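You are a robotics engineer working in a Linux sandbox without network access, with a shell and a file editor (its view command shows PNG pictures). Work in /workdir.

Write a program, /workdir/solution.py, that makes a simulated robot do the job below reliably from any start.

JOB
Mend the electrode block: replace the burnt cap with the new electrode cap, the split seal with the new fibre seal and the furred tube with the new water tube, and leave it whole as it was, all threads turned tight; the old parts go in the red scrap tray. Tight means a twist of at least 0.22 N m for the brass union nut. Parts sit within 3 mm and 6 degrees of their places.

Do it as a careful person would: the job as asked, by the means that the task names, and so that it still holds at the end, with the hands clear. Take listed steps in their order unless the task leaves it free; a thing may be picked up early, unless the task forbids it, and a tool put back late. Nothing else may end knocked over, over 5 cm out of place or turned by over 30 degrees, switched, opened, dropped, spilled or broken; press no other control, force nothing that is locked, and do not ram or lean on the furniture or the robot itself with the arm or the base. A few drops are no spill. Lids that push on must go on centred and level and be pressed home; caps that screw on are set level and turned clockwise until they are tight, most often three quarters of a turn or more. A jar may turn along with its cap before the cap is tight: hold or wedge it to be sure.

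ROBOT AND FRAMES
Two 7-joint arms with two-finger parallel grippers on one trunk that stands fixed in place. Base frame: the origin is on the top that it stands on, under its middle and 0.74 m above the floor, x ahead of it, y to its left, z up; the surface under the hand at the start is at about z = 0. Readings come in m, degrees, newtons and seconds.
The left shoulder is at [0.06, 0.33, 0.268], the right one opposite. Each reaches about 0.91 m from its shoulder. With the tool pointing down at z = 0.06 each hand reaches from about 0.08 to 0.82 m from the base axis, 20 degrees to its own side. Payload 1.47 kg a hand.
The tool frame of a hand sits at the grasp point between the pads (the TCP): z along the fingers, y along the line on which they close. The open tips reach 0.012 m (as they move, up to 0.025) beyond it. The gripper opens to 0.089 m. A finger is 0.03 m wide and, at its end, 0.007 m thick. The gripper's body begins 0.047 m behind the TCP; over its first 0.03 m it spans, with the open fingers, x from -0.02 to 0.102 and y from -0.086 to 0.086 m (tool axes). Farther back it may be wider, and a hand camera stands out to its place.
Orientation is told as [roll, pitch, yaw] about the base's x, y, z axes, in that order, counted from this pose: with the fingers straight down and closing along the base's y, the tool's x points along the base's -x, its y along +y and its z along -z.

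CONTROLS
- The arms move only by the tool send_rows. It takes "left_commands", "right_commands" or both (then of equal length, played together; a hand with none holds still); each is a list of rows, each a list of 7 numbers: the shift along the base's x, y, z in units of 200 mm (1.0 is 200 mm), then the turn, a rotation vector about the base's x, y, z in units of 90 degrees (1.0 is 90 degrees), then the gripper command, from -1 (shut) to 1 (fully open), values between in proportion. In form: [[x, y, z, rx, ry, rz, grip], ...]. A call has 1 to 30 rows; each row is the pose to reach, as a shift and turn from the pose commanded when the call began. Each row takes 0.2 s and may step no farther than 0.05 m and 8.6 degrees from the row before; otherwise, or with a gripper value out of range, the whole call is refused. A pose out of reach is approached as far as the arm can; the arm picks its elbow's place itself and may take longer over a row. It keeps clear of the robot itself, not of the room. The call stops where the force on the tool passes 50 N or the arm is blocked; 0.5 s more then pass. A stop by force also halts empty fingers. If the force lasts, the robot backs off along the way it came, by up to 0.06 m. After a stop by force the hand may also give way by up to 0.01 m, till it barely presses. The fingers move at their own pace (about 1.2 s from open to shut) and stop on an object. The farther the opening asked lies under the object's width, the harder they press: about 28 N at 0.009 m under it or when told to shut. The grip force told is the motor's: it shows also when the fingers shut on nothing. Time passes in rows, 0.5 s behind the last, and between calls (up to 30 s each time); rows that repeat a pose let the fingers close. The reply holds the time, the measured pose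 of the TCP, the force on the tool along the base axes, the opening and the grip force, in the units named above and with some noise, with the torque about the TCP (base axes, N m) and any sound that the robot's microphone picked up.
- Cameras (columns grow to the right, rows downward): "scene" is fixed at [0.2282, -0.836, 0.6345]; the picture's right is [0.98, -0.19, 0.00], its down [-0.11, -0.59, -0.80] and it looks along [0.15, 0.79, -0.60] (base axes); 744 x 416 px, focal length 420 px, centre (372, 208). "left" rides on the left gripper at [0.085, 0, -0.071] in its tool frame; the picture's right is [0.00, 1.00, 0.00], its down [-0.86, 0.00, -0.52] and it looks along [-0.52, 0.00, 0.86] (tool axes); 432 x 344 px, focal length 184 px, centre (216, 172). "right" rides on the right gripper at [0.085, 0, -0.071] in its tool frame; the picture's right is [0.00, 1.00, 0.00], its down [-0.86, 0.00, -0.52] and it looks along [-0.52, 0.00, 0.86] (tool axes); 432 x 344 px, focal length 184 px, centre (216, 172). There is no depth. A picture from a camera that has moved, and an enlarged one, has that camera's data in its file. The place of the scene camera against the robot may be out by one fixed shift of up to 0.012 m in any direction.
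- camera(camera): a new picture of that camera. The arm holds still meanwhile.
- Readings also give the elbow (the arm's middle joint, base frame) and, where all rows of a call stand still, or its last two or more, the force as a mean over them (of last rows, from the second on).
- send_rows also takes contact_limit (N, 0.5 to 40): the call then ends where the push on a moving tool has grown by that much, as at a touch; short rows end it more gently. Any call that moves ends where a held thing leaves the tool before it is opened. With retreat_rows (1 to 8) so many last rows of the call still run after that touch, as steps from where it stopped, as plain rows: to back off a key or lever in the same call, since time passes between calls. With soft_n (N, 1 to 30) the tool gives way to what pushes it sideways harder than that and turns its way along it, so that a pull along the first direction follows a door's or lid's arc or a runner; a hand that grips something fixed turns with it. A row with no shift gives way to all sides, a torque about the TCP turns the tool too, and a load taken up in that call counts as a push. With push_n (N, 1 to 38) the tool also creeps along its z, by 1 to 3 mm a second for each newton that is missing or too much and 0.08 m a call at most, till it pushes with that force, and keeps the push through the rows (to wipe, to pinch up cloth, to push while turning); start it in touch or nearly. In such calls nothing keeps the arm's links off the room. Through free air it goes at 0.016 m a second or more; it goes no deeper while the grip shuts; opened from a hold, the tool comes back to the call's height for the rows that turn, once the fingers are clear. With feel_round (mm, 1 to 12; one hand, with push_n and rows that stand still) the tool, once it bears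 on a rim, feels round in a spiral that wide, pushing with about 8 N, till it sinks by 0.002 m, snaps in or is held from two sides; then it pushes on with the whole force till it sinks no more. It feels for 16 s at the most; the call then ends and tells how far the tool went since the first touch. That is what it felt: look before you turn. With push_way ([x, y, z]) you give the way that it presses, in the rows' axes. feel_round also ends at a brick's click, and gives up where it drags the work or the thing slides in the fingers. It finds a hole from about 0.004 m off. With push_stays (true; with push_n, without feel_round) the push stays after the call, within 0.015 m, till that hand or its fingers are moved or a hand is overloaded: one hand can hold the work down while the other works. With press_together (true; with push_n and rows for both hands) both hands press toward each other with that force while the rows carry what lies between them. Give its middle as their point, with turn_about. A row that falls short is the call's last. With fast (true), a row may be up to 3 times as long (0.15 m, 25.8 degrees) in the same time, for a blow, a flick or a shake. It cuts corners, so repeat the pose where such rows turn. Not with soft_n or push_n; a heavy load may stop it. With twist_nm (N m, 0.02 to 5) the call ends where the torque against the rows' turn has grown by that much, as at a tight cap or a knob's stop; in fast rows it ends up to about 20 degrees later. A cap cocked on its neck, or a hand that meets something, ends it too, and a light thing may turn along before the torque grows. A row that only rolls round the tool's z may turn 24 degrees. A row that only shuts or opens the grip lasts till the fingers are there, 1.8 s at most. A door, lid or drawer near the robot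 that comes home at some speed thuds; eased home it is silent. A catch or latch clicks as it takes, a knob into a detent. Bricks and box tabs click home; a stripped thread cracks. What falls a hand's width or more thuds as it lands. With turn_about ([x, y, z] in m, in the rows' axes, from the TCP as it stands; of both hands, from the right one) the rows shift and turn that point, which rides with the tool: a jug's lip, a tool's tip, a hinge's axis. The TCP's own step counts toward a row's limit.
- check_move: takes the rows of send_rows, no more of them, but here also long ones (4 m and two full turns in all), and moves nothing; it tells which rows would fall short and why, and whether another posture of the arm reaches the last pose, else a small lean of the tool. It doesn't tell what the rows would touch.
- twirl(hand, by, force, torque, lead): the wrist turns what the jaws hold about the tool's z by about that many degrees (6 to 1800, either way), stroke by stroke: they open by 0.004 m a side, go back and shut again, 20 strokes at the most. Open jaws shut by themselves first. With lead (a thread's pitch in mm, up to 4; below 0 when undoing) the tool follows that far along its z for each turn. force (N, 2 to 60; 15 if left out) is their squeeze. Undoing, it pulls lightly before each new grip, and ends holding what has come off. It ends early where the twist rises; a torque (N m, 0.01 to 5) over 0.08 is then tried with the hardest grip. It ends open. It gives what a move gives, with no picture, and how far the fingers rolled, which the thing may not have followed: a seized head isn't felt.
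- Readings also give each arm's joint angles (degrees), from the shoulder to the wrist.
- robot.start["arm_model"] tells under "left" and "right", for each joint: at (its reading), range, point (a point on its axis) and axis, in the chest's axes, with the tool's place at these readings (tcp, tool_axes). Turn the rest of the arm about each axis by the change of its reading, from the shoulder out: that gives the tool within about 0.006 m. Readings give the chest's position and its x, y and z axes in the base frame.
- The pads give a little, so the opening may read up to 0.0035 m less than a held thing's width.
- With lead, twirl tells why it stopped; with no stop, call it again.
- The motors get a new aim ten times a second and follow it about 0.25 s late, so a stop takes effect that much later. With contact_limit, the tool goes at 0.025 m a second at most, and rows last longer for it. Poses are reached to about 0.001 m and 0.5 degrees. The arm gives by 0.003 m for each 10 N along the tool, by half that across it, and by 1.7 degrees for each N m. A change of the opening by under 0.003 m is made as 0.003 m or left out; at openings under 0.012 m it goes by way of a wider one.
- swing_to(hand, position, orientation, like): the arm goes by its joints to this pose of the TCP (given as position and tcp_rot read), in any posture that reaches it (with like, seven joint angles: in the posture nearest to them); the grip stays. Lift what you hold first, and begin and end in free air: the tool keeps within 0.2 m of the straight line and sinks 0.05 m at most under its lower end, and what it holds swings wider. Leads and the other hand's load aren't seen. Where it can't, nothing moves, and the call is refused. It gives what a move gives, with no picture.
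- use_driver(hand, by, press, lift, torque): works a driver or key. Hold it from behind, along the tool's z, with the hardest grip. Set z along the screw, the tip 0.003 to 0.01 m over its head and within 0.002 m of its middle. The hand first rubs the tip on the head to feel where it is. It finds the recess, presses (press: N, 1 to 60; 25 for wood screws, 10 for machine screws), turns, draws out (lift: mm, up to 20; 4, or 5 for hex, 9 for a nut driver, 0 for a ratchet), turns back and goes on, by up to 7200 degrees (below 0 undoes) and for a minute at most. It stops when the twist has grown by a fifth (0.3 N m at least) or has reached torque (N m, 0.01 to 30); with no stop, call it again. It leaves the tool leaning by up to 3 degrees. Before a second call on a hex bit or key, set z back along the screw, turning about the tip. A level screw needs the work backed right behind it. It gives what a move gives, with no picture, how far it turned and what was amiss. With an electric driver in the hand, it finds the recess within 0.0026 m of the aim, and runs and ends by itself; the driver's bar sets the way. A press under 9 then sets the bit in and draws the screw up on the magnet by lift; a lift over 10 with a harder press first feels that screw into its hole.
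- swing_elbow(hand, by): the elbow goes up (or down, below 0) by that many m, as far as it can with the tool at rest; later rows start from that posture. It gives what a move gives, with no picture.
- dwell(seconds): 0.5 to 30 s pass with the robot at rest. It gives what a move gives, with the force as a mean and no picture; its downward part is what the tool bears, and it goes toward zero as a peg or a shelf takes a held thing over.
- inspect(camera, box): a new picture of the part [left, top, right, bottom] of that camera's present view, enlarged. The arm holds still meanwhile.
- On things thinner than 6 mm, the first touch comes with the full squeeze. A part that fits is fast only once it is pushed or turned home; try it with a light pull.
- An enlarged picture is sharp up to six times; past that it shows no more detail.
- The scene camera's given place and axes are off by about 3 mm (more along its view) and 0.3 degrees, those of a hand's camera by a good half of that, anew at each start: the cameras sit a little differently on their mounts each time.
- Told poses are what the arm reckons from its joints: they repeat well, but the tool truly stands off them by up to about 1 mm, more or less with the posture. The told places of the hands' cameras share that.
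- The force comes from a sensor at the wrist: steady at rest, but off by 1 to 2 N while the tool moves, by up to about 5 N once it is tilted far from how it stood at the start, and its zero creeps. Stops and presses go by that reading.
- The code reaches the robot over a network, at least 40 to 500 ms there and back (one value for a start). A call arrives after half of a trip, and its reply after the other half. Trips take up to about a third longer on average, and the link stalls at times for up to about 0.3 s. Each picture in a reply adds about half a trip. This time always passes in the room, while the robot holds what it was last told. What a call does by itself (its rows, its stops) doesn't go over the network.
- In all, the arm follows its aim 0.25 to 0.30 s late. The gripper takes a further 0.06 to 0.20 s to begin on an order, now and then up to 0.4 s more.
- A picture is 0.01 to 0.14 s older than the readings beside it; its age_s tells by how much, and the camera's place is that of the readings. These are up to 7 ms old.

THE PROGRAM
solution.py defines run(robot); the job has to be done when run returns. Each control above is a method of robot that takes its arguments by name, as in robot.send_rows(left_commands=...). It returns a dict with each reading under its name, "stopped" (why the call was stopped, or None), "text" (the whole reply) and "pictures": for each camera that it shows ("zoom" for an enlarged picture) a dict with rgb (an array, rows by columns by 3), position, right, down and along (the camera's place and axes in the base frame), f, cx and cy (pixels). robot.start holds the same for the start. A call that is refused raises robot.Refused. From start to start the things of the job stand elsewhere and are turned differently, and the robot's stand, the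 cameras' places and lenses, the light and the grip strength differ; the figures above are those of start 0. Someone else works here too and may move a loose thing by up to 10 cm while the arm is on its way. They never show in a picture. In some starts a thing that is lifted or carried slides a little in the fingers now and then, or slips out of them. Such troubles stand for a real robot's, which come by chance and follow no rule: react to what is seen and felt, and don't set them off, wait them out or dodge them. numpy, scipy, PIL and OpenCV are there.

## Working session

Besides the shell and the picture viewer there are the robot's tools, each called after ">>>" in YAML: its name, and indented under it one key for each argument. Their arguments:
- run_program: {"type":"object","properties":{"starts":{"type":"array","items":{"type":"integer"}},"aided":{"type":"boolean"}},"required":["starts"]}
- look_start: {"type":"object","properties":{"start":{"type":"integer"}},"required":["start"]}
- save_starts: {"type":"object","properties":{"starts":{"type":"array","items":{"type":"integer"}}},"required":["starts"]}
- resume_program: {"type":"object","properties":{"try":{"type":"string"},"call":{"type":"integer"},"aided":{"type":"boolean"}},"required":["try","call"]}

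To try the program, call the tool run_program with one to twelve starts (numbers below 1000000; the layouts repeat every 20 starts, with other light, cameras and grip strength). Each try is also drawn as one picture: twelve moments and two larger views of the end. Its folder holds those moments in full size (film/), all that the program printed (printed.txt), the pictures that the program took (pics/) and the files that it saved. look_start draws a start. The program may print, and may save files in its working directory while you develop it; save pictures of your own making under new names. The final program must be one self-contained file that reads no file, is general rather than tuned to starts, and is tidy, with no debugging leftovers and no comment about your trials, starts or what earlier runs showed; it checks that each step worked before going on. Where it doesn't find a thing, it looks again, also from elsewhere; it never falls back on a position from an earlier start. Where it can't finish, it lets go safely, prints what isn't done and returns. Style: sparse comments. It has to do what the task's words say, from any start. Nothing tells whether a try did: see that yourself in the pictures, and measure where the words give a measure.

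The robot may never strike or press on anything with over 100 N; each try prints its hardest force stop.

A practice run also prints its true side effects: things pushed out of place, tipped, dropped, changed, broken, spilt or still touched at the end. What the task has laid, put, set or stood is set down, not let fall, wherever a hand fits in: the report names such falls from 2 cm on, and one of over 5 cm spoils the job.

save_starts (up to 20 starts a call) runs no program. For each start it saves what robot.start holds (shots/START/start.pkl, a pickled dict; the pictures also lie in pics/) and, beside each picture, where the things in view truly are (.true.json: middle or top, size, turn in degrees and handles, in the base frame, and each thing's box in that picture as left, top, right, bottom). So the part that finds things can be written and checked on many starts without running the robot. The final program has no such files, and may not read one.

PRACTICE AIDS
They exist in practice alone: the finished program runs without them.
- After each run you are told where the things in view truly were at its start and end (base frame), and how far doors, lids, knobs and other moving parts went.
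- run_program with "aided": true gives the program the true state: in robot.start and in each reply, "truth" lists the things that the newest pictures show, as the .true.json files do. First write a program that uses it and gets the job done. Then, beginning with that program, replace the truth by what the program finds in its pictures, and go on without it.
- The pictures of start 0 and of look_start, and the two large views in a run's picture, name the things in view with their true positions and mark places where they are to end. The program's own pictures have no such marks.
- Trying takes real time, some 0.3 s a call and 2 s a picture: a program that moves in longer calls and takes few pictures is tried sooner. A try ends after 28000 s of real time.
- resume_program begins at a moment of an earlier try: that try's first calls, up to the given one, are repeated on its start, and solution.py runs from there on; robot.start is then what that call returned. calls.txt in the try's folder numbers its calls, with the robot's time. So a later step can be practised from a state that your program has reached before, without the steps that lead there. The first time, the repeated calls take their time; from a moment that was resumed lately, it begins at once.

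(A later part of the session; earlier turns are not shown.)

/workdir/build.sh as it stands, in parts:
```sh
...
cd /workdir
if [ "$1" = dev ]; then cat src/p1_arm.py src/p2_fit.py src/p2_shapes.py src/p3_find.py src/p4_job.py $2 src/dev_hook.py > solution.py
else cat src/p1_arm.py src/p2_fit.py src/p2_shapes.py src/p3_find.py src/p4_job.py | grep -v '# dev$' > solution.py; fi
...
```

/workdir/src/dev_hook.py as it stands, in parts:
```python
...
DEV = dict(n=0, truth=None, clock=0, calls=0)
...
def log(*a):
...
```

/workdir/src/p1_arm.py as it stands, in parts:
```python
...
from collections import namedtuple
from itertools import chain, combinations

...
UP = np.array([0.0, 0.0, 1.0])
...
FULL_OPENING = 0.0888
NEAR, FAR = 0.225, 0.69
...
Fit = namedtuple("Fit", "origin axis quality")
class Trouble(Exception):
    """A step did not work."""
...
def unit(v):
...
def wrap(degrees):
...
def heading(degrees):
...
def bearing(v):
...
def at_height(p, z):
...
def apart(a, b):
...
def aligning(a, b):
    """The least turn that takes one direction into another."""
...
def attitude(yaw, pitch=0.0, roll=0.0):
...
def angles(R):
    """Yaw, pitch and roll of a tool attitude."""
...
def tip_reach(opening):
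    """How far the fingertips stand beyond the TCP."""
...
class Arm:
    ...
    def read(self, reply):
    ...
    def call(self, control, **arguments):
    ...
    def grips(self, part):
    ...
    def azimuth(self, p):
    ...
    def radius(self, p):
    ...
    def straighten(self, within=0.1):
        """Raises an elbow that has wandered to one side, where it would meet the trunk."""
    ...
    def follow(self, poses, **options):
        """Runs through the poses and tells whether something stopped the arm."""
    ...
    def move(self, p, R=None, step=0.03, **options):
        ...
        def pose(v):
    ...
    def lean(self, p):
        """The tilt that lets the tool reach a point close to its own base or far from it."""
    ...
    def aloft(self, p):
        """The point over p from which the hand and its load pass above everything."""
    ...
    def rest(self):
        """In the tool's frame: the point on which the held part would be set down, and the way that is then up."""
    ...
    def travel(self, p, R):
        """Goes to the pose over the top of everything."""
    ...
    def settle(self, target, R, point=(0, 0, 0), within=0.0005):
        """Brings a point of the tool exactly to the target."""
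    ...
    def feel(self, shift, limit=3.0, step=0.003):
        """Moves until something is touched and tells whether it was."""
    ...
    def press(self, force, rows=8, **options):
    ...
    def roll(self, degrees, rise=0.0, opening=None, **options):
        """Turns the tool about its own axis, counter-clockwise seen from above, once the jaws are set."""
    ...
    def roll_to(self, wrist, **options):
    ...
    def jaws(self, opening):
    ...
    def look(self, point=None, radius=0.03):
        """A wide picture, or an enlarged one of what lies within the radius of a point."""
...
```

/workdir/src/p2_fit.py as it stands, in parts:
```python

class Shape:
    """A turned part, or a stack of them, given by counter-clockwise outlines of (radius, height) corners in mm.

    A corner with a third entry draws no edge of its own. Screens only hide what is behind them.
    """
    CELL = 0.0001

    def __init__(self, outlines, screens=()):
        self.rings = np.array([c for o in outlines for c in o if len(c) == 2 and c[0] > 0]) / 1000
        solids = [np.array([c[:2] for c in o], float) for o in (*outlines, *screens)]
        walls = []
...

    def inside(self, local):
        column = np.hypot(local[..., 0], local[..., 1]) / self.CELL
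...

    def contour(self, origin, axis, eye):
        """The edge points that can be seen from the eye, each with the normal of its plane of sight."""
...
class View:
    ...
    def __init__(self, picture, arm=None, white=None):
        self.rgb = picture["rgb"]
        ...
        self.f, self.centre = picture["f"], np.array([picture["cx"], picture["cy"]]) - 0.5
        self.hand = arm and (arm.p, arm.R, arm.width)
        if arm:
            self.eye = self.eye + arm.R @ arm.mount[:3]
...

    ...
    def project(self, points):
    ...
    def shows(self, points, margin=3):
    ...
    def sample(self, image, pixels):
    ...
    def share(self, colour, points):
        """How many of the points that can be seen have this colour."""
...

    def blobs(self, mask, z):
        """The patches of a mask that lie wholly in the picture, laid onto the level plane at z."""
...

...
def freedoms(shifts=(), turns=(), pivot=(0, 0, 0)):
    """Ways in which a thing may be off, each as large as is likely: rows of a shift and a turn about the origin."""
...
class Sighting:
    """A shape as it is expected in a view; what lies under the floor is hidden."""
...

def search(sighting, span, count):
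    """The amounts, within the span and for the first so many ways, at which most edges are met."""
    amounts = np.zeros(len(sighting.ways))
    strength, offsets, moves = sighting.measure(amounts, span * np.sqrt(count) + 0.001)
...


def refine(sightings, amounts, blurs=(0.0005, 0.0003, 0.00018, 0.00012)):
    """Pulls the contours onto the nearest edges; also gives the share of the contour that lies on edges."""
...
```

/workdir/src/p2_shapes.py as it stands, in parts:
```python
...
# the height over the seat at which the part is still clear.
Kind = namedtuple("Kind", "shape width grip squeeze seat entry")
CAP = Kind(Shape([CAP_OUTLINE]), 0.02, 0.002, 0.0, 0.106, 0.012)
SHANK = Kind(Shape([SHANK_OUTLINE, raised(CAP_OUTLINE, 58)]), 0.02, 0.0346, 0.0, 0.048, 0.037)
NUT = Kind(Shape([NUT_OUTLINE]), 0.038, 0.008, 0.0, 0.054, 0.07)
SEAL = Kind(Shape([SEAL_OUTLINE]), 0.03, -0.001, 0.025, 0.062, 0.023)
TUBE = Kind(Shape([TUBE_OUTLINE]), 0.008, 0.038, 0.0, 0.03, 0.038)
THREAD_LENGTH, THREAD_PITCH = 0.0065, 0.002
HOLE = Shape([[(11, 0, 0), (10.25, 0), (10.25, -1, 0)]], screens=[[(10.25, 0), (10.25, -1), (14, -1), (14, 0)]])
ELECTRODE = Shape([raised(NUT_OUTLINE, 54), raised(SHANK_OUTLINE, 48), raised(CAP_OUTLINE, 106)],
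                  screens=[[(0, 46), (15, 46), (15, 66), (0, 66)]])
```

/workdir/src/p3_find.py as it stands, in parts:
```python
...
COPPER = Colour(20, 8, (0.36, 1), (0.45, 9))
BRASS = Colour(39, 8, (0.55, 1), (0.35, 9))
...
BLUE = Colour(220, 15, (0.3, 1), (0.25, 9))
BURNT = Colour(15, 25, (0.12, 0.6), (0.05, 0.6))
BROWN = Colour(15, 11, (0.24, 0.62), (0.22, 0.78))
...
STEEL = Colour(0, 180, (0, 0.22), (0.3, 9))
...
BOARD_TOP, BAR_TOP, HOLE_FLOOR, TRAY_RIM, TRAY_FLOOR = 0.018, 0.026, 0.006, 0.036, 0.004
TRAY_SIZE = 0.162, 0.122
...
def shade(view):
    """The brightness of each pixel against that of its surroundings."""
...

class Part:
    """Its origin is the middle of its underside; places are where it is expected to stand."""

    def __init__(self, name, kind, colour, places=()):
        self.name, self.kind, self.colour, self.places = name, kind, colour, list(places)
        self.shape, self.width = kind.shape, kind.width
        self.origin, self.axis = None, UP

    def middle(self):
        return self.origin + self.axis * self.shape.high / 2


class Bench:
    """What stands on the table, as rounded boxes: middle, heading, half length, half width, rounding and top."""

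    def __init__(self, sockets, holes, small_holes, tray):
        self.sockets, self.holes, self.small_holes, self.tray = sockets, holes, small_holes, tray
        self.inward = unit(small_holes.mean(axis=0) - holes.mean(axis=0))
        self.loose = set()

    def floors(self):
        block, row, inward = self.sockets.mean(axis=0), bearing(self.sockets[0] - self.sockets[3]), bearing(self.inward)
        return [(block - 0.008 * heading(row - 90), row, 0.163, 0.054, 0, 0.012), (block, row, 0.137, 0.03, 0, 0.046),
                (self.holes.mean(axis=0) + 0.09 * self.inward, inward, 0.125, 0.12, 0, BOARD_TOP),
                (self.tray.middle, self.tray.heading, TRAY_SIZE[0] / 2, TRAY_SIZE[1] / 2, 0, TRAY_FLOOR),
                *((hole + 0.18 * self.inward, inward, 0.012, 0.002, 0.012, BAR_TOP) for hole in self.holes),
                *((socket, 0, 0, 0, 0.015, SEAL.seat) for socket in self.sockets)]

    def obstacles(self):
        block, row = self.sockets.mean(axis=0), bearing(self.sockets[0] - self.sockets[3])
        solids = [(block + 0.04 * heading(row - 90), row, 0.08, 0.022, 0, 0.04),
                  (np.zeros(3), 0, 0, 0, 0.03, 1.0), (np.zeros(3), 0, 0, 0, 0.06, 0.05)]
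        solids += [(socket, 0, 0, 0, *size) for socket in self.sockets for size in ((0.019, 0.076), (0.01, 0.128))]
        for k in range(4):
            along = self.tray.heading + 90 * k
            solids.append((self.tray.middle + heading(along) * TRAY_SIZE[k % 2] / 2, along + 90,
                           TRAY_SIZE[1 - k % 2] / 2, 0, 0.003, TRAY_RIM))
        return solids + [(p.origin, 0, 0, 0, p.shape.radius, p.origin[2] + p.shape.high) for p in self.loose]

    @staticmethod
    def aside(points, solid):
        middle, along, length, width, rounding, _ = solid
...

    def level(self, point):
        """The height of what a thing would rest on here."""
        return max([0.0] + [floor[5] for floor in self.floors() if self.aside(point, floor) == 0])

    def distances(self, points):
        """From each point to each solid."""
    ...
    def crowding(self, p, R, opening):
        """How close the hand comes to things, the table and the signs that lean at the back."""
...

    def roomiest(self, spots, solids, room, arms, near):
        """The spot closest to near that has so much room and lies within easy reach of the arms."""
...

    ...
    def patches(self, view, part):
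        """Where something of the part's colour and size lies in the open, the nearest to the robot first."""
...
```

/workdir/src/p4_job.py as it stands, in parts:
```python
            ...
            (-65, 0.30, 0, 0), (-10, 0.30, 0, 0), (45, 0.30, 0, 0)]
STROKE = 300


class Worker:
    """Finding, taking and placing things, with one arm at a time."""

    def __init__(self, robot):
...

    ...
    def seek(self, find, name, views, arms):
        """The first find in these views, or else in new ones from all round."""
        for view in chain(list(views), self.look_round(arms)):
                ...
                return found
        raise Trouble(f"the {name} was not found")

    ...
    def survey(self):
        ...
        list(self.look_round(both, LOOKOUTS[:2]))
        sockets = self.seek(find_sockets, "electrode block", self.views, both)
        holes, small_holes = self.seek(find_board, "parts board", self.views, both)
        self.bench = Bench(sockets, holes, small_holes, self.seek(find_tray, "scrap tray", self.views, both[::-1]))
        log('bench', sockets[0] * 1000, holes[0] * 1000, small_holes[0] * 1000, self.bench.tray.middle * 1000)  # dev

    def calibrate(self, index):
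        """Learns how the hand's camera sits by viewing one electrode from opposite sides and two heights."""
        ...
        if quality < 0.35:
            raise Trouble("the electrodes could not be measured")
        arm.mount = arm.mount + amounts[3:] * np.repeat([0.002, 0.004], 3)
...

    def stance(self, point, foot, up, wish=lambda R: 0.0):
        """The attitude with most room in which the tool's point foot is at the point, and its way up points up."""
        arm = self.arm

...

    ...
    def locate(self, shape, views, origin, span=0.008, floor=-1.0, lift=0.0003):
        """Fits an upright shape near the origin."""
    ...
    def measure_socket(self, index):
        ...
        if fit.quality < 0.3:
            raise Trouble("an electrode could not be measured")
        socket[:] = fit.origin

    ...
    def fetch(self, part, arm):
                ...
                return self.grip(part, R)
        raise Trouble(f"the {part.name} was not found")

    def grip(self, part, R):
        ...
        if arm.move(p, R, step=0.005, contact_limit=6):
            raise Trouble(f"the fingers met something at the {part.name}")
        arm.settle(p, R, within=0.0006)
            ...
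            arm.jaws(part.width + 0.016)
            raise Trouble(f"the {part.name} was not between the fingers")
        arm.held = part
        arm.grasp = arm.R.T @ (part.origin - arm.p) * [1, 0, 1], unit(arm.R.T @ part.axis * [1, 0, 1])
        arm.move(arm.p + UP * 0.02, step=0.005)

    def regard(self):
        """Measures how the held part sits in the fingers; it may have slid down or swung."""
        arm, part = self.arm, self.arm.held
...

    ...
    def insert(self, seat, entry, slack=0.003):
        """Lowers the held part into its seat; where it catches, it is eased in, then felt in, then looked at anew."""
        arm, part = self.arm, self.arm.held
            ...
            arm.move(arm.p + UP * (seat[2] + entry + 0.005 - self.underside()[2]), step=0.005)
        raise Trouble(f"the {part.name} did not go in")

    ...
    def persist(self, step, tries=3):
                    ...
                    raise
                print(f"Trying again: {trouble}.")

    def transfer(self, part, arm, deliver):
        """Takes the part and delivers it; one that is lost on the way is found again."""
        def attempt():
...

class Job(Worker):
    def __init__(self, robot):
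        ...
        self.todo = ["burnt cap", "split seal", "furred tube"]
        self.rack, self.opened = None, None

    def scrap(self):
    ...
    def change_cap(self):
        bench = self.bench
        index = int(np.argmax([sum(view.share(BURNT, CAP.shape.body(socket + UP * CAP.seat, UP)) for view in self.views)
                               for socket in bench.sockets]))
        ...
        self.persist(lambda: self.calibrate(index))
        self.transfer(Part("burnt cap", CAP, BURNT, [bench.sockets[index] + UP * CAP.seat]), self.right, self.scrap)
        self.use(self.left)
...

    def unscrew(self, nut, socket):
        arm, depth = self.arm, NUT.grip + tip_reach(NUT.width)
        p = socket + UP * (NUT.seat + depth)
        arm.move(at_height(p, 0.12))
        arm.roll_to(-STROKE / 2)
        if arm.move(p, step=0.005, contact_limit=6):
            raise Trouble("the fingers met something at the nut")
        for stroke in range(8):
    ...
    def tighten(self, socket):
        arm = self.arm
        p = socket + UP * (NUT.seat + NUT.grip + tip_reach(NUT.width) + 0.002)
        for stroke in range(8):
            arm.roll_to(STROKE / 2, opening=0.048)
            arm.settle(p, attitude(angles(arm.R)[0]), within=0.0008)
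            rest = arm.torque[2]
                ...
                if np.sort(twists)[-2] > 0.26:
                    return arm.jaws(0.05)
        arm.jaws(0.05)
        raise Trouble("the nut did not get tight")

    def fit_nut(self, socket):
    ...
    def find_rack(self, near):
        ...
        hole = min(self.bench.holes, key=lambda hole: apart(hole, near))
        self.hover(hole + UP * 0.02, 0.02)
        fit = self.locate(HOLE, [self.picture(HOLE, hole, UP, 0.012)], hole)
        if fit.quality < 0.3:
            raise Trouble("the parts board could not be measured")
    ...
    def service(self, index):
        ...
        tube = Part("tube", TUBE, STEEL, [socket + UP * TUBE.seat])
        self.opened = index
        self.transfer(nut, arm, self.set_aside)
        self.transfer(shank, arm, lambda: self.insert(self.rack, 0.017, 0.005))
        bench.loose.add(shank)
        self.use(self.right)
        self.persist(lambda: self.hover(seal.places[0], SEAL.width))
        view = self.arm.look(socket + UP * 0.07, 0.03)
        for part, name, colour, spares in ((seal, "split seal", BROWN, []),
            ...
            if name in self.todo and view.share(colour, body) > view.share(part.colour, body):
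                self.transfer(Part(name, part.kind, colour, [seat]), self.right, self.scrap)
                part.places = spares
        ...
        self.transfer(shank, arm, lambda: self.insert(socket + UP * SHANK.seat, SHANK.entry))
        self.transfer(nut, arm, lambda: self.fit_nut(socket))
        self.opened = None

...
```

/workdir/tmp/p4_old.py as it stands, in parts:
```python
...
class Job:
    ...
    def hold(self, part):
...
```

```bash
cd /workdir && cat > src/p4_work.py <<'E'


LOOKOUTS = [(20, 0.30, 135, 15), (-35, 0.34, -135, 10), (-55, 0.46, -135, 8), (-20, 0.44, -135, 8),
            (-65, 0.30, 0, 0), (-10, 0.30, 0, 0), (45, 0.30, 0, 0)]
TIP_OVER = 60


class Worker:
    """Finding, taking and placing things, with one arm at a time."""

    def __init__(self, robot):
        self.arms = self.left, self.right = Arm(robot, "left"), Arm(robot, "right")
        self.arm, self.bench, self.views = self.right, None, {}

    def swing(self, azimuth, radius, wrist, pitch=0.0, z=0.36):
        arm = self.arm
        p = at_height(arm.shoulder + radius * heading(arm.sign * azimuth), z)
        arm.swing(p, attitude(arm.yaw(p, wrist), pitch))

    def park(self):
        self.swing(70, 0.28, -120, z=0.3)

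    def use(self, arm):
        if arm is not self.arm:
            self.park()
        self.arm = arm
        return arm

    def look_round(self, arms, lookouts=LOOKOUTS):
        """Wide views; the first one from each lookout is kept, to show later what has changed."""
        for arm in arms:
            for lookout in lookouts:
                self.use(arm)
                arm.opening = FULL_OPENING
                self.swing(*lookout)
                view = arm.look()
                view.earlier = self.views.get((arm, lookout))
                self.views.setdefault((arm, lookout), view)
                yield view

    def seek(self, find, name, views, arms):
        """The first find in these views, or else in new ones from all round."""
        for view in chain(list(views), self.look_round(arms)):
            for found in find(view):
                return found
        raise Trouble(f"the {name} was not found")

    def overlook(self, point):
        arm = self.arm
        reach = arm.radius(point)
        reach, wrist = (max(reach + 0.05, 0.23), 0) if reach < 0.3 else (min(reach - 0.05, 0.62), -135)
        p = at_height(arm.shoulder + reach * heading(arm.azimuth(point)), 0.22)
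        arm.travel(p, attitude(arm.yaw(p, wrist)))
        return arm.look()

    def survey(self):
        views = list(self.look_round(self.arms, LOOKOUTS[:2]))[::-1]
        sockets = self.seek(find_sockets, "electrode block", views, self.arms)
        holes, small_holes = self.seek(find_board, "parts board", views, self.arms)
        self.bench = Bench(sockets, holes, small_holes, self.seek(find_tray, "scrap tray", views, self.arms[::-1]))
        log('bench', sockets[0] * 1000, holes[0] * 1000, small_holes[0] * 1000, self.bench.tray.middle * 1000)  # dev

    def both_sides(self, p, point, radius):
        """Two enlarged views of a point from opposite sides, in which errors of height cancel."""
        arm = self.arm
        wrist = np.copysign(90, arm.wrist(arm.p, angles(arm.R)[0]))
        arm.travel(p, attitude(arm.yaw(p, wrist)))
        view = arm.look(point, radius)
        arm.roll(-2 * arm.sign * wrist)
        return [view, arm.look(point, radius)]

    def calibrate(self, index):
        """Learns how the hand's camera sits by viewing one electrode from two sides and two heights."""
        arm, socket = self.arm, self.bench.sockets[index]
        arm.opening = 0.06
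        sightings = []
        for z in (0.24, 0.165):
            for view in self.both_sides(at_height(socket, z), socket + UP * 0.09, 0.05):
                axes = view.hand[1].T
                ways = [freedoms(np.diag([0.01, 0.01, 0.0003])), freedoms(-0.002 * axes, -0.004 * axes, view.eye)]
                sightings.append(Sighting(ELECTRODE, view, socket, UP, np.vstack(ways)))
        start = np.mean([search(s, 0.014, 2) for s in sightings], axis=0)
        amounts, quality = refine(sightings, start, (0.0012, 0.0012, 0.0008, *BLURS))
        log('calibrate', arm.side, socket * 1000 + amounts[:3] * [10, 10, .3], amounts[3:6] * 2, amounts[6:] * 0.23, round(quality, 2))  # dev
        if quality < 0.35:
            raise Trouble("the electrodes could not be measured")
        arm.mount = arm.mount + amounts[3:] * np.repeat([0.002, 0.004], 3)
        self.bench.sockets += amounts[:3] * [0.01, 0.01, 0]

    def measure_socket(self, index):
        socket = self.bench.sockets[index]
        self.arm.opening = 0.054
        fit = locate(ELECTRODE, self.both_sides(at_height(socket, 0.165), socket + UP * 0.087, 0.053), socket, UP, lift=0.001)
        if fit.quality < 0.3:
            raise Trouble("an electrode could not be measured")
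        socket[:] = fit.origin

    def stance(self, point, foot, up, wish=lambda R: 0.0):
        """The attitude with most room in which the tool's point foot is at the point, and its way up points up."""
        arm = self.arm

        def cost(wrist):
            R = arm.lean(point) @ attitude(arm.yaw(point, wrist)) @ aligning(up, -UP)
            if not arm.held:
                R = aligning(R[:, 1], unit(R[:, 1] * [1, 1, 0])) @ R
            strain = abs(wrist + 120) / 1000 + max(abs(wrist) - 135, 0) / 50
            return self.bench.crowding(point - R @ foot, R, arm.opening) + wish(R) + strain, wrist, R
        widest = 30 if arm.radius(point) < NEAR - 0.02 and not arm.held else 160
        return min(map(cost, range(-widest, widest + 1, 5)))[2]

    def hover(self, tips, R):
        self.arm.travel(tips - R[:, 2] * 0.085, R)

    def picture(self, shape, origin, axis, margin):
        return self.arm.look(origin + axis * (shape.low + shape.high) / 2, shape.radius + 0.35 * (shape.high - shape.low) + margin)

    def clearing(self, arm):
        """A free spot on the table for that arm to stand a part up in, and the yaw in which to come at it."""
        def cost(option):
            spot, yaw = option
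            R, back = attitude(yaw, TIP_OVER), attitude(yaw, TIP_OVER - 90)
            if abs(arm.wrist(spot, yaw)) > 100 or not 0.26 < arm.radius(spot - 0.3 * R[:, 2]) < 0.5:
                return np.inf
            return sum(self.bench.crowding(spot + UP * 0.03 - 0.025 * way[:, 2], way, 0.06) for way in (R, back))
        spots = self.bench.table_spots({arm, self.arm}, self.arm.p)[:150:5]
        return min(product(spots, range(0, 360, 15)), key=cost)

    def attack(self, part):
        """The attitude in which to take the part as it lies: leaning far over where it is to be stood up."""
        arm, bench, axis = self.arm, self.bench, part.axis
        arm.opening = part.width + 0.016
        if part.staged and axis[2] < 0.8 and apart(part.middle(), part.staged[0]) < 0.04:
            yaw = part.staged[1]
            off = wrap(bearing(axis) - yaw) if axis[2] > -0.8 else 0
            if part.kind.reversible:
                off = wrap(2 * off) / 2
            if abs(off) < 30:
                return attitude(yaw + off, TIP_OVER)
        across = bench.inward if bench.level(part.origin) == BAR_TOP and axis[2] > 0.99 else axis
        return self.stance(part.hold(), UP * tip_reach(part.width), -UP, lambda R: 30 * (R[:, 1] @ across) ** 2)

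    def confirm(self, part, origin, axis=UP):
        """Looks closely for the part in about this pose; gives the attitude in which to grip it, or None."""
        floor = self.bench.level(origin) if axis[2] > 0.99 else -1.0
        guess = copy(part)
        for _ in range(2):
            guess.origin, guess.axis = origin, axis
            R = self.attack(guess)
            self.hover(guess.hold(), R)
            view = self.picture(part.shape, origin, axis, 0.012)
            fit = locate(part.shape, [view], origin, axis, floor - 0.001)
            body = part.shape.body(fit.origin, fit.axis)
            log('   colour', part.name, round(view.share(part.colour, body[body[:, 2] > floor]), 2))  # dev
            if fit.quality < 0.4 or view.share(part.colour, body[body[:, 2] > floor]) < 0.5:
                return None
            if apart(fit.origin, origin) < 0.005:
                part.origin, part.axis = fit.origin, fit.axis
                return R
            origin, axis = fit.origin, fit.axis

    def leads(self, part):
        """Where the part may be: where it was last, then wherever something like it shows in ever more pictures."""
        last = part.middle() if part.origin is not None else (part.places or [None])[0]
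        if last is None:
            views = list(self.views.values())
        else:
            yield last
            views = map(self.overlook, [last])
        tried = [] if last is None else [last]
        for view in chain(views, self.look_round(sorted(self.arms, key=lambda arm: arm is not self.arm))):
            for spot in sorted(self.bench.patches(view, part), key=lambda p: p[0] if last is None else apart(p, last)):
                if all(apart(spot, other) > 0.025 for other in tried):
                    tried.append(spot)
                    yield spot

    def find(self, part, arm):
        """Looks for the part, with the other arm where this one does not reach; gives the attitude to grip it in."""
        self.use(arm)
        for place in part.places:
            R = self.confirm(part, place)
            if R is not None:
                return R
        for spot in self.leads(part):
            hand = self.use(arm if 0.1 < arm.radius(spot) < 0.76 else min(self.arms, key=lambda a: abs(a.radius(spot) - 0.4)))
            hand.opening = 0.06
            fit = self.bench.recognise(part, self.both_sides(hand.aloft(spot), spot, 0.045 + part.shape.high / 2), spot)
            R = fit and self.confirm(part, fit.origin, fit.axis)
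            if R is not None:
                return R
        raise Trouble(f"the {part.name} was not found")

    def fetch(self, part, arm):
        """Takes the part up, wherever it is by now; a good one that has fallen over is first stood up again."""
        self.bench.loose.discard(part)
        for _ in range(6):
            if not self.arm.held:
                self.grip(part, self.find(part, arm))
            if self.arm is arm and (part.worn or part.axis[2] > 0.8):
                return
            spot, yaw = part.staged = part.staged or self.clearing(arm)
            self.lower(spot, lambda R: -8 * heading(yaw) @ R @ self.arm.grasp[1])
            self.let_go(spot)
        raise Trouble(f"the {part.name} could not be stood up")

    def grip(self, part, R):
        arm, reach = self.arm, tip_reach(part.width)
        tips = self.bench.foothold(part, R, arm.opening)
        p = tips - R[:, 2] * reach
        arm.move(p + UP * (part.top() - tips[2] + 0.008 + 0.015 * abs(R[2, 0])), R)
        if arm.move(p, R, step=0.005, contact_limit=6) and arm.p[2] - p[2] > 0.003:
            raise Trouble(f"the fingers met something at the {part.name}")
        arm.settle(at_height(p, arm.p[2]) if arm.stop else p, R, within=0.0006)
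        arm.jaws(part.kind.squeeze)
        log('grip', part.name, arm.width, arm.squeeze, part.axis, angles(R))  # dev
        if not arm.grips(part):
            arm.jaws(part.width + 0.016)
            raise Trouble(f"the {part.name} was not between the fingers")
        axis = unit(arm.R.T @ part.axis * [1, 0, 1])
        origin = arm.R.T @ (part.hold() - arm.p) * [1, 0, 1] - axis * (part.axis @ (part.hold() - part.origin))
        if part.kind.reversible and part.axis[2] < 0.8 and axis[2] > 0:
            origin, axis = origin + axis * part.shape.high, -axis
        arm.held, arm.grasp = part, (origin, axis)
        part.places = [part.origin] if part.axis[2] > 0.99 else []
        arm.move(arm.p + UP * 0.02, step=0.005)

    def regard(self):
        """Measures how the held part sits in the fingers; it may have slid down or swung."""
        arm, part = self.arm, self.arm.held
        origin, axis = arm.p + arm.R @ arm.grasp[0], arm.R @ arm.grasp[1]
        view = self.picture(part.shape, origin - UP * 0.004, axis, 0.01)
        x, y, z = arm.R.T
        guesses = [(0, 0.0005), (0.004, 0.0005), (0.008, 0.0005), (0.012, 0.0005), (0, 0.004), (0.006, 0.004)]
        guesses += [(slid, 0.0005) for slid in np.arange(0.016, part.shape.high - part.kind.grip, 0.004)]
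        fits = []
        for slid, loose in guesses:
            if slid > 0.012 and max(fit.quality for fit in fits) > 0.45:
                break
            ways = freedoms([0.003 * UP, loose * x, 0.0005 * y], [0.05 * y, 0.01 * x], arm.p + 0.016 * z)
            sighting = Sighting(part.shape, view, origin - UP * slid, axis, ways[[0, 3, 1, 2, 4]])
            amounts, quality = refine([sighting], search(sighting, 0.003, 2 if loose < 0.001 else 3))
            fits.append(Fit(*sighting.pose(amounts), quality - 0.05 * (slid > 0) - 0.08 * (loose > 0.001)))
        fit = max(fits, key=lambda fit: fit.quality)
        log('regard', part.name, 'was', arm.grasp[0] * 1000, np.degrees(arm.grasp[1][:2]), 'seen', arm.R.T @ (fit.origin - arm.p) * 1000, np.degrees(arm.R.T @ fit.axis)[:2], 'q', np.array([f.quality for f in fits]))  # dev
        if np.linalg.norm(fit.origin - origin) > 0.0025 or fit.quality < 0.45: log('NOTE', 'slid', part.name, arm.R.T @ (fit.origin - origin) * 1000, np.degrees(arm.R.T @ fit.axis)[:2], round(fit.quality, 2))  # dev
        if fit.quality > 0.35:
            arm.grasp = arm.R.T @ (fit.origin - arm.p), arm.R.T @ fit.axis

    def underside(self):
        return self.arm.p + self.arm.R @ self.arm.rest()[0]

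    def carry(self, point, height, wish=lambda R: 0.0):
        """Brings the held part to that height over the point, ready to be set down."""
        foot, up = self.arm.rest()
        R = self.stance(point, foot, up, wish)
        self.arm.travel(point + UP * height - R @ foot, R)

    def let_go(self, place):
        arm, part = self.arm, self.arm.held
        arm.held = None
        part.follow(arm)
        part.places = [place] if part.axis[2] > 0.9 else []
        arm.jaws(part.width + 0.012)

    def insert(self, seat, entry, slack=0.003):
        """Lowers the held part into its seat; where it catches, it is eased in, then felt in, then looked at anew."""
        arm, part = self.arm, self.arm.held
        part.places.append(seat)
        aids = [] if part.kind is SEAL else [dict(force=6, rows=2, feel_round=4)]
        if part.kind not in (SEAL, TUBE):
            aids.insert(0, dict(force=8, soft_n=1))
        for _ in range(3):
            self.carry(seat, entry + 0.014)
            self.regard()
            R = aligning(arm.R @ arm.grasp[1], UP) @ arm.R
            arm.settle(seat + UP * entry, R, arm.grasp[0])
            arm.feel(-UP * (entry + 0.004), 2.5)
            for aid in [None] + aids:
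                if aid:
                    arm.press(**aid)
                log('insert', part.name, aid, (self.underside() - seat) * 1000)  # dev
                if self.underside()[2] - seat[2] < slack:
                    return self.let_go(seat)
            arm.move(arm.p + UP * (seat[2] + entry + 0.005 - self.underside()[2]), step=0.005)
        raise Trouble(f"the {part.name} did not go in")

    def lower(self, spot, wish=lambda R: 0.0):
        """Brings the held part down until it rests."""
        arm = self.arm
        self.carry(spot, 0.022, wish)
        touched = arm.feel(-UP * 0.022, 2.5, step=0.004) or arm.feel(-UP * 0.012, 2.5, step=0.002)
        if abs(self.underside()[2] - spot[2]) > 0.0025: log('NOTE', 'lowered', arm.held.name, touched, (self.underside() - spot) * 1000)  # dev
        log('lower', arm.held.name, touched, (self.underside() - spot) * 1000)  # dev
        if not touched and self.underside()[2] > spot[2]:
            raise Trouble(f"the {arm.held.name} could not be set down")

    def set_aside(self):
        part, spot = self.arm.held, self.bench.table_spots([self.arm], self.arm.p)[0]
        self.lower(spot)
        self.let_go(spot)
        self.bench.loose.add(part)

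    def persist(self, step, tries=3):
        for left in reversed(range(tries)):
            try:
                return step()
            except Trouble as trouble:
                if not left:
                    raise
                print(f"Trying again: {trouble}.")

    def catch(self, part):
        """After a slip the fingers shut again. They keep a part that they caught in the air, and open otherwise."""
        arm = self.arm
        part_axis = part.axis
        part.follow(arm)
        arm.call("dwell", seconds=1.5)
        log('SLIP', part.name, part.origin * 1000, arm.width, arm.squeeze)  # dev
        arm.look()  # dev
        if arm.grips(part) and all(apart(place, part.origin) > 0.005 for place in part.places):
            arm.held, part.axis = part, part_axis
            return self.regard()
        part.places = [place for place in part.places if apart(place, part.origin) < 0.03]
        arm.jaws(part.width + 0.012)

    def transfer(self, part, arm, deliver):
        """Takes the part and delivers it; one that is lost on the way is found again."""
        def attempt():
            try:
                self.fetch(part, arm)
                deliver()
            except Slipped:
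                self.catch(part)
                raise
        self.persist(attempt, 6)
E
python - <<'E'
s=open('/workdir/src/p4_job.py').read()
s='\n\nSTROKE = 300\n\n\n'+s[s.index('class Job(Worker)'):]
open('/workdir/src/p5_job.py','w').write(s)
E
mv src/p4_job.py tmp/p4_v2.py; sed -i 's#src/p4_job.py#src/p4_work.py src/p5_job.py#g' build.sh; cat build.sh
```

```text
#!/bin/sh
# build.sh [dev]: joins the parts into solution.py
cd /workdir
if [ "$1" = dev ]; then cat src/p1_arm.py src/p2_fit.py src/p2_shapes.py src/p3_find.py src/p4_work.py src/p5_job.py $2 src/dev_hook.py > solution.py
else cat src/p1_arm.py src/p2_fit.py src/p2_shapes.py src/p3_find.py src/p4_work.py src/p5_job.py | grep -v '# dev$' > solution.py; fi
python -m pyflakes solution.py 2>/dev/null || python -m py_compile solution.py
```

```bash
cd /workdir && python - <<'E'
s=open('src/p4_work.py').read()
s=s.replace('''        part_axis = part.axis
''','').replace('''            arm.held, part.axis = part, part_axis
''','''            arm.held = part
''')
s=s.replace("(part.worn or part.axis[2] > 0.8):","(part.worn or not part.fallen):")
s=s.replace('''        if part.kind.reversible and part.axis[2] < 0.8 and axis[2] > 0:
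            origin, axis = origin + axis * part.shape.high, -axis
        arm.held, arm.grasp = part, (origin, axis)
        part.places = [part.origin] if part.axis[2] > 0.99 else []
''','''        if part.kind.reversible and axis[2] > 0:
            origin, axis = origin + axis * part.shape.high, -axis
        arm.held, arm.grasp, part.fallen = part, (origin, axis), part.axis[2] < 0.8
        part.places = [] if part.fallen else [part.origin]
''')
s=s.replace('''        spots = self.bench.table_spots({arm, self.arm}, self.arm.p)[:150:5]
        return min(product(spots, range(0, 360, 15)), key=cost)
''','''        return min(product(self.bench.free_spots({arm, self.arm})[::7], range(0, 360, 15)), key=cost)
''')
s=s.replace('''        part, spot = self.arm.held, self.bench.table_spots([self.arm], self.arm.p)[0]
''','''        part, spot = self.arm.held, min(self.bench.free_spots([self.arm]), key=lambda spot: apart(spot, self.arm.p))
''')
s=s.replace("across = bench.inward if bench.level(part.origin) == BAR_TOP and axis[2] > 0.99 else axis","across = bench.inward if part.kind is SEAL and abs(part.origin[2] - BAR_TOP) < 0.003 else axis")
s=s.replace("floor = self.bench.level(origin) if axis[2] > 0.99 else -1.0","floor = min(self.bench.level(origin), origin[2] + 0.033) if axis[2] > 0.99 else -1.0")
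s=s.replace('''                raise
        self.persist(attempt, 6)''','''                raise
        part.staged = None
        self.persist(attempt, 6)''')
open('src/p4_work.py','w').write(s)

s=open('src/p1_arm.py').read()
s=s.replace("from itertools import chain, combinations","from copy import copy\nfrom itertools import chain, combinations, product")
open('src/p1_arm.py','w').write(s)

s=open('src/p2_shapes.py').read()
s=s.replace('"shape width grip squeeze seat entry")','"shape width grip squeeze seat entry reversible", defaults=[False])')
s=s.replace("0.038, 0.008, 0.0, 0.054, 0.07)","0.038, 0.01, 0.0, 0.054, 0.07)").replace("0.062, 0.023)","0.062, 0.023, True)").replace("0.03, 0.038)","0.03, 0.038, True)")
open('src/p2_shapes.py','w').write(s)

s=open('src/p2_fit.py').read()
s=s.replace('''

class Shape:''','''

BLURS = 0.0005, 0.0003, 0.00018, 0.00012


class Shape:''',1)
s=s.replace("blurs=(0.0005, 0.0003, 0.00018, 0.00012)","blurs=BLURS")
s=s.replace('''    def inside(self, local):''','''    def depth(self, axis):
        """How far the part reaches below its middle."""
        return abs(axis[2]) * self.high / 2 + np.hypot(*axis[:2]) * self.radius

    def inside(self, local):''')
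s=s.replace('''        self.hand = arm and (arm.p, arm.R, arm.width)
''','''        self.hand, self.earlier = arm and (arm.p, arm.R, arm.width), None
''')
s=s.replace('''    def blobs(self, mask, z):''','''    def changed(self):
        """Where the picture differs from the earlier one from the same place."""
        near = np.ones((3, 3))
        old = self.earlier.smooth
        beyond = np.maximum(self.smooth - cv2.dilate(old, near), cv2.erode(old, near) - self.smooth)
        return beyond.max(axis=2) > 4 + 0.06 * old.mean(axis=2)

    def blobs(self, mask, z):''')
s=s.replace('''

def search(sighting''','''
    def likeness(self, amounts, colour):
        """For each row of amounts, how well the shape meets the edges and the colour in the view."""
        view, (shift, turn) = self.view, np.split((amounts @ self.ways)[:, None], 2, axis=2)
        points, normals = self.shape.contour(self.origin, self.axis, view.eye)
        every = len(points) // 90 + 1

        def seen(image, points):
            return view.sample(image, view.project(points + shift + np.cross(turn, points)))
        a, b = (seen(view.tones, points[::every] + normals[::every] * side) for side in (-0.0012, 0.0012))
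        contrast = np.linalg.norm(a - b, axis=2) / ((a + b)[..., 0] / 2 + 14)
        tint = colour(seen(view.hsv, self.shape.body(self.origin, self.axis)[:40]))
        return np.mean(contrast / (contrast + 0.12), axis=1) + 0.4 * tint.mean(axis=1)


def search(sighting''')
s+='''

def locate(shape, views, origin, axis, floor=-1.0, lift=0.0003):
    """Fits a shape that rests within some millimetres of this pose."""
    ways = freedoms(np.diag([0.01, 0.01, lift]), [0.05 * UP], origin + axis * shape.high / 2)
    sightings = [Sighting(shape, view, origin, axis, ways, floor) for view in views]
    amounts, quality = refine(sightings, np.mean([search(s, 0.008, 2) for s in sightings], axis=0))
    log('locate', sightings[0].pose(amounts)[0] * 1000, 'off', (sightings[0].pose(amounts)[0] - origin) * 1000, 'q', round(quality, 2))  # dev
    return Fit(*sightings[0].pose(amounts), quality)
'''
open('src/p2_fit.py','w').write(s)

s=open('src/p3_find.py').read()
old=s[s.index('class Part:'):s.index('class Bench:')]
s=s.replace(old,'''class Part:
    """Its origin is the middle of its lower end; places are where it is expected to stand."""

    def __init__(self, name, kind, colour, places=(), worn=False):
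        self.name, self.kind, self.colour, self.places, self.worn = name, kind, colour, list(places), worn
        self.shape, self.width = kind.shape, kind.width
        self.origin, self.axis, self.fallen, self.staged = None, UP, False, None

    def middle(self):
        return self.origin + self.axis * self.shape.high / 2

    def top(self):
        return self.middle()[2] + self.shape.depth(self.axis)

    def hold(self):
        """The point of its axis by which it is taken."""
        return self.origin + self.axis * self.kind.grip if self.axis[2] > 0.8 else self.middle()

    def follow(self, arm):
        self.origin, self.axis = arm.p + arm.R @ arm.grasp[0], arm.R @ arm.grasp[1]

    def solid(self):
        return self.middle(), bearing(self.axis), np.hypot(*self.axis[:2]) * self.shape.high / 2, 0, self.shape.radius, self.top()


''')
old=s[s.index('    def floors(self):'):s.index('    @staticmethod')]
s=s.replace(old,'''    def floors(self):
        block, row, inward = self.sockets.mean(axis=0), bearing(self.sockets[0] - self.sockets[3]), bearing(self.inward)
        return [(block - 0.008 * heading(row - 90), row, 0.163, 0.054, 0, 0.012), (block, row, 0.137, 0.03, 0, 0.046),
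                (self.holes.mean(axis=0) + 0.09 * self.inward, inward, 0.125, 0.12, 0, BOARD_TOP),
                (self.tray.middle, self.tray.heading, TRAY_SIZE[0] / 2, TRAY_SIZE[1] / 2, 0, TRAY_FLOOR),
                *((hole + 0.18 * self.inward, inward, 0.018, 0.006, 0.003, BAR_TOP) for hole in self.holes),
                *((socket, 0, 0, 0, 0.015, SEAL.seat) for socket in self.sockets)]

    def walls(self):
        sides = [(self.tray.heading + 90 * k, TRAY_SIZE[k % 2] / 2, TRAY_SIZE[1 - k % 2] / 2) for k in range(4)]
        return [(self.tray.middle + heading(along) * out, along + 90, half, 0, 0.003, TRAY_RIM) for along, out, half in sides]

    def obstacles(self):
        block, row = self.sockets.mean(axis=0), bearing(self.sockets[0] - self.sockets[3])
        solids = [(block + 0.04 * heading(row - 90), row, 0.08, 0.022, 0, 0.04),
                  (np.zeros(3), 0, 0, 0, 0.03, 1.0), (np.zeros(3), 0, 0, 0, 0.06, 0.05)]
        solids += [(socket, 0, 0, 0, *size) for index, socket in enumerate(self.sockets) if index != self.open
                   for size in ((0.019, 0.076), (0.01, 0.128))]
        return solids + self.walls() + [part.solid() for part in self.loose]

''')
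s=s.replace("        self.loose = set()\n","        self.loose, self.open = set(), None\n")
old=s[s.index('    def roomiest('):]
s=s.replace(old,'''    def foothold(self, part, R, opening):
        """Where the fingertips go to grip the part: beside a step or a wall they move over, or else end higher."""
        aim = part.hold() + R[:, 2] * (0.0 if part.axis[2] > 0.8 else 0.007)
        corners = np.array([(x, y * s, 0) for x in (-0.015, 0, 0.015) for s in (-1, 1)
                            for y in (part.width / 2 + 0.003, opening / 2 + 0.007)]) @ R.T
        options = []
        for over in (0, 0.008, -0.008):
            tips = aim + unit(R[:, 0] * [1, 1, 0]) * over
            rise = max(0, *(self.level(corner, self.walls()) + 0.0004 - corner[2] for corner in tips + corners))
            options.append((rise + abs(over) / 3, over, tips + UP * rise))
        return min(options)[2]

    def room(self, spots, solids):
        return np.min([self.aside(spots, solid) for solid in solids], axis=0)

    def free_spots(self, arms):
        """The spots with most room on the bare table within easy reach of the arms."""
        x, y = np.meshgrid(np.arange(0.15, self.sockets[:, 0].min() - 0.02, 0.012), np.arange(-0.3, 0.55, 0.012))
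        spots = np.c_[x.ravel(), y.ravel(), 0 * x.ravel()]
        for arm in arms:
            spots = spots[np.abs(np.hypot(*(spots - arm.shoulder)[:, :2].T) - 0.45) < 0.21]
        room = self.room(spots, self.floors() + self.obstacles())
        return spots[room >= min(0.055, 0.8 * room.max())]

    def tray_spot(self, arm):
        """A free spot in the tray, on its far side if the near one is hard to reach."""
        middle, along = at_height(self.tray.middle, TRAY_FLOOR), self.tray.heading
        spots = np.array([middle + heading(along) * a + heading(along + 90) * b
                          for a in np.linspace(-0.05, 0.05, 21) for b in np.linspace(-0.03, 0.03, 13)])
        reach = np.hypot(*(spots - arm.shoulder)[:, :2].T)
        return spots[np.argmax(20 * np.minimum(self.room(spots, self.obstacles()), 0.034) + reach + 4 * np.minimum(reach, NEAR))]

    def patches(self, view, part):
        """Where something of the part's colour and size lies; with an earlier view to go by, something new."""
        mask = part.colour(view.hsv)
        if view.earlier:
            mask &= view.changed()
        elif part.colour is STEEL:
            mask &= np.abs(shade(view) - 1) > 0.15
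        mask = cv2.morphologyEx(mask.astype(np.uint8), cv2.MORPH_CLOSE, np.ones((3, 3)))
        size, found = np.hypot(part.shape.high, 2 * part.shape.radius), []
        for blob in view.blobs(mask, 0.02):
            sight = np.outer(np.linspace(0.3, -0.02, 81), unit(view.eye - blob.middle)) + blob.middle
            blocked = (self.distances(sight).min(axis=1) == 0) | (sight[:, 2] < 0.004)
            spot = sight[max(np.argmax(blocked) - 2, 0)] if blocked.any() else sight[-1]
            if (0.3 * size < blob.length < 1.7 * size and view.shows(spot) and self.room(spot, self.obstacles()) > 0.002
                    and -0.03 < spot[0] < self.sockets[:, 0].max() + 0.24 and abs(spot[1]) < 0.8):
                found.append(spot)
        return found

    def recognise(self, part, views, spot):
        """The pose of the part, standing, lying or upside down near the spot, that best explains the views."""
        shape, steps = part.shape, np.arange(-3, 3.1, 0.2)
        grid = np.array([(x, y, 0, 0, 0, 0) for x in steps for y in steps])
        headings = np.arange(0, 180 if part.kind.reversible else 360, 6 if shape.high > 0.04 else 15)
        axes = [UP, *([] if part.kind.reversible else [-UP]), *map(heading, headings)]

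        def sightings(middle, axis):
            ways = freedoms(0.01 * np.eye(3), 0.2 * np.eye(3), middle)
            return [Sighting(shape, view, middle - axis * shape.high / 2, axis, ways) for view in views]

        def best(middle, axis, amounts):
            pair = sightings(middle, axis)
            scores = np.mean([s.likeness(amounts, part.colour) for s in pair], axis=0)
            origin, axis = pair[0].pose(amounts[np.argmax(scores)])
            return scores.max(), origin + axis * shape.high / 2, axis
        spots = spot + 0.01 * grid[:, :3]
        free = self.room(spots, self.obstacles()) > 0.003
        levels = np.array([self.level(p) for p in spots])
        found = [best(at_height(spot, z + shape.depth(axis)), axis, grid[free & (levels == z)])
                 for z in set(levels[free]) for axis in axes]
        random = np.random.default_rng(0)
        for spread in (0.8, 0.4, 0.2):
            found = [best(middle, axis, np.vstack([np.zeros(6), random.normal(0, spread, (900, 6)) * [0.4, 0.4, 0.5, 1, 1, 1]]))
                     for _, middle, axis in sorted(found, key=lambda f: -f[0])[:8]]
        fits = []
        for score, middle, axis in found:
            pair = sightings(middle, axis)
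            amounts, quality = refine(pair, np.zeros(6), (0.0008, *BLURS))
            fits.append(Fit(*pair[0].pose(amounts), (quality + score) / 2))
        fit = max(fits, key=lambda fit: fit.quality, default=None)
        log('recognise', part.name, spot * 1000, fit and (fit.origin * 1000, fit.axis, fit.quality))  # dev
        return fit if fit and fit.quality > 0.5 else None
''')
s=s.replace('''    def level(self, point):
        """The height of what a thing would rest on here."""
        return max([0.0] + [floor[5] for floor in self.floors() if self.aside(point, floor) == 0])''','''    def level(self, point, others=()):
        """The height of what a thing would rest on here."""
        return max([0.0] + [floor[5] for floor in (*self.floors(), *others) if self.aside(point, floor) == 0])''')
open('src/p3_find.py','w').write(s)

s=open('src/p5_job.py').read()
s=s.replace("for view in self.views)","for view in self.views.values())")
s=s.replace("UP * CAP.seat]), self.right, self.scrap)","UP * CAP.seat], worn=True), self.right, self.scrap)")
s=s.replace("Part(name, part.kind, colour, [seat])","Part(name, part.kind, colour, [seat], worn=True)")
s=s.replace('''        p = socket + UP * (NUT.seat + depth)
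        arm.move(at_height(p, 0.12))
        arm.roll_to(-STROKE / 2)
        if arm.move(p, step=0.005, contact_limit=6):
''','''        p = at_height(socket, NUT.seat + depth)
        arm.move(at_height(p, 0.12))
        self.wind(-STROKE / 2)
        if arm.move(p, step=0.005, contact_limit=6):
''')
s=s.replace('''    def unscrew(self''','''    def wind(self, wrist):
        """Turns the open hand to the start of its strokes. With the elbow up at their middle, it stays clear."""
        self.arm.roll_to(0, opening=0.048)
        self.arm.straighten(0.05)
        self.arm.roll_to(wrist)

    def unscrew(self''')
s=s.replace('''        p = socket + UP * (NUT.seat + NUT.grip + tip_reach(NUT.width) + 0.002)
        for stroke in range(8):
            arm.roll_to(STROKE / 2, opening=0.048)
''','''        p = at_height(socket, NUT.seat + NUT.grip + tip_reach(NUT.width))
        self.wind(STROKE / 2)
        for stroke in range(8):
''').replace('''                    return arm.jaws(0.05)
        arm.jaws(0.05)
''','''                    return arm.jaws(0.048)
            arm.roll_to(STROKE / 2, opening=0.048)
''')
s=s.replace('''        self.hover(hole + UP * 0.02, 0.02)
        fit = self.locate(HOLE, [self.picture(HOLE, hole, UP, 0.012)], hole)
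''','''        self.hover(hole + UP * 0.02, self.stance(hole, UP * 0.05, -UP))
        fit = locate(HOLE, [self.picture(HOLE, hole, UP, 0.012)], hole, UP)
''')
s=s.replace('''        self.opened = index
''','').replace('''        self.opened = None
''','').replace("self.rack, self.opened = None, None","self.rack = None")
s=s.replace('''        self.transfer(shank, arm, lambda: self.insert(self.rack, 0.017, 0.005))
''','''        bench.open = index
        self.transfer(shank, arm, lambda: self.insert(self.rack, 0.017, 0.005))
''')
s=s.replace('''        self.persist(lambda: self.hover(seal.places[0], SEAL.width))
''','''        self.arm.opening = 0.046
        self.persist(lambda: self.hover(seal.places[0], self.stance(seal.places[0], UP * 0.025, -UP)))
''')
s=s.replace('''        self.transfer(nut, arm, lambda: self.fit_nut(socket))
''','''        bench.open = None
        self.transfer(nut, arm, lambda: self.fit_nut(socket))
''')
open('src/p5_job.py','w').write(s)
E
./build.sh dev; cat > tmp/e4.py <<'E'

def run(robot):
    job = Job(robot)
    job.survey()
    b = job.bench
    arm = job.use(job.left)
    job.calibrate(2)
    rng = np.random.default_rng(int(abs(b.tray.middle[1]) * 1e6))
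    s = b.sockets
    spots = {}
    def drop(part, goal):
        job.fetch(part, arm)
        a = part.origin
        t = rng.uniform(0.15, 0.85)
        d = unit((goal - a) * [1, 1, 0])
        p = arm.aloft(a + (goal - a) * t)
        arm.travel(p - d * 0.02, attitude(arm.yaw(p, -110)))
        part.follow(arm)
        arm.held, arm.opening = None, part.width + 0.012
        arm.move(p + d * 0.04, step=0.03)
        spots[part.name] = part.middle()
        job.overlook(at_height(p, 0))
        log('NOTE', 'dropped', part.name, p * 1000)
    parts = [(Part("new cap", CAP, COPPER), s[0]), (Part("burnt cap", CAP, BURNT, [s[0] + UP * CAP.seat]), b.tray.middle),
             (Part("nut", NUT, BRASS, [s[1] + UP * NUT.seat]), s[1] - [0.13, 0, 0]),
             (Part("shank", SHANK, COPPER, [s[1] + UP * SHANK.seat]), b.holes[3]),
             (Part("split seal", SEAL, BROWN, [s[1] + UP * SEAL.seat]), b.tray.middle),
             (Part("seal", SEAL, BLUE), s[1]),
             (Part("tube", TUBE, STEEL, [at_height(h, HOLE_FLOOR) for h in b.small_holes]), s[2])]
    for part, goal in parts:
        if part.name == 'shank': b.open = 1
        try: drop(part, goal)
        except Trouble as t: log('NOTE', t); arm.held = None; arm.jaws(0.06)
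    truth = {}
    for v in chain(job.look_round([arm], LOOKOUTS[:2] + LOOKOUTS[4:6]), job.look_round([job.right], LOOKOUTS[:2])):
        for t in DEV['truth']:
            if 'centre' in t: truth[t['name'], *np.round(t['centre'], 2)] = t
    job.use(arm)
    pickle.dump((b.sockets, b.holes, b.small_holes, tuple(b.tray), arm.mount, spots), open('state.pkl', 'wb'))
    log('NOTE', 'scene ready')
    kinds = {'electrode cap': CAP, 'burnt cap': CAP, 'brass union nut': NUT, 'electrode shank': SHANK, 'split seal': SEAL, 'fibre seal': SEAL, 'water tube': TUBE}
    cases = []
    for t in truth.values():
        c = np.array(t['centre'])
        if t['name'] in kinds and min(apart(c, q) for q in s) > 0.01 and c[2] > -0.01 and 0.1 < arm.radius(c) < 0.76:
            if t['name'] == 'electrode cap' and any(u['name'] == 'electrode shank' and np.linalg.norm(c - u['centre']) < 0.04 for u in truth.values()): continue
            spot = c + np.r_[rng.uniform(-0.015, 0.015, 2), 0]
            arm.opening = 0.06
            try: job.both_sides(arm.aloft(spot), spot, 0.045 + kinds[t['name']].shape.high / 2)
            except Trouble as e: log('NOTE', e); continue
            cases.append((DEV['n'] - 2, spot, t))
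    for spot in (s[1] + UP * 0.05, b.small_holes[1] + b.inward * 0.05):
        job.both_sides(arm.aloft(spot), spot, 0.07)
        cases.append((DEV['n'] - 2, spot, None))
    pickle.dump((cases, list(truth.values())), open('cases.pkl', 'wb'))
E
./build.sh dev tmp/e4.py
```

```text
(no output)
```

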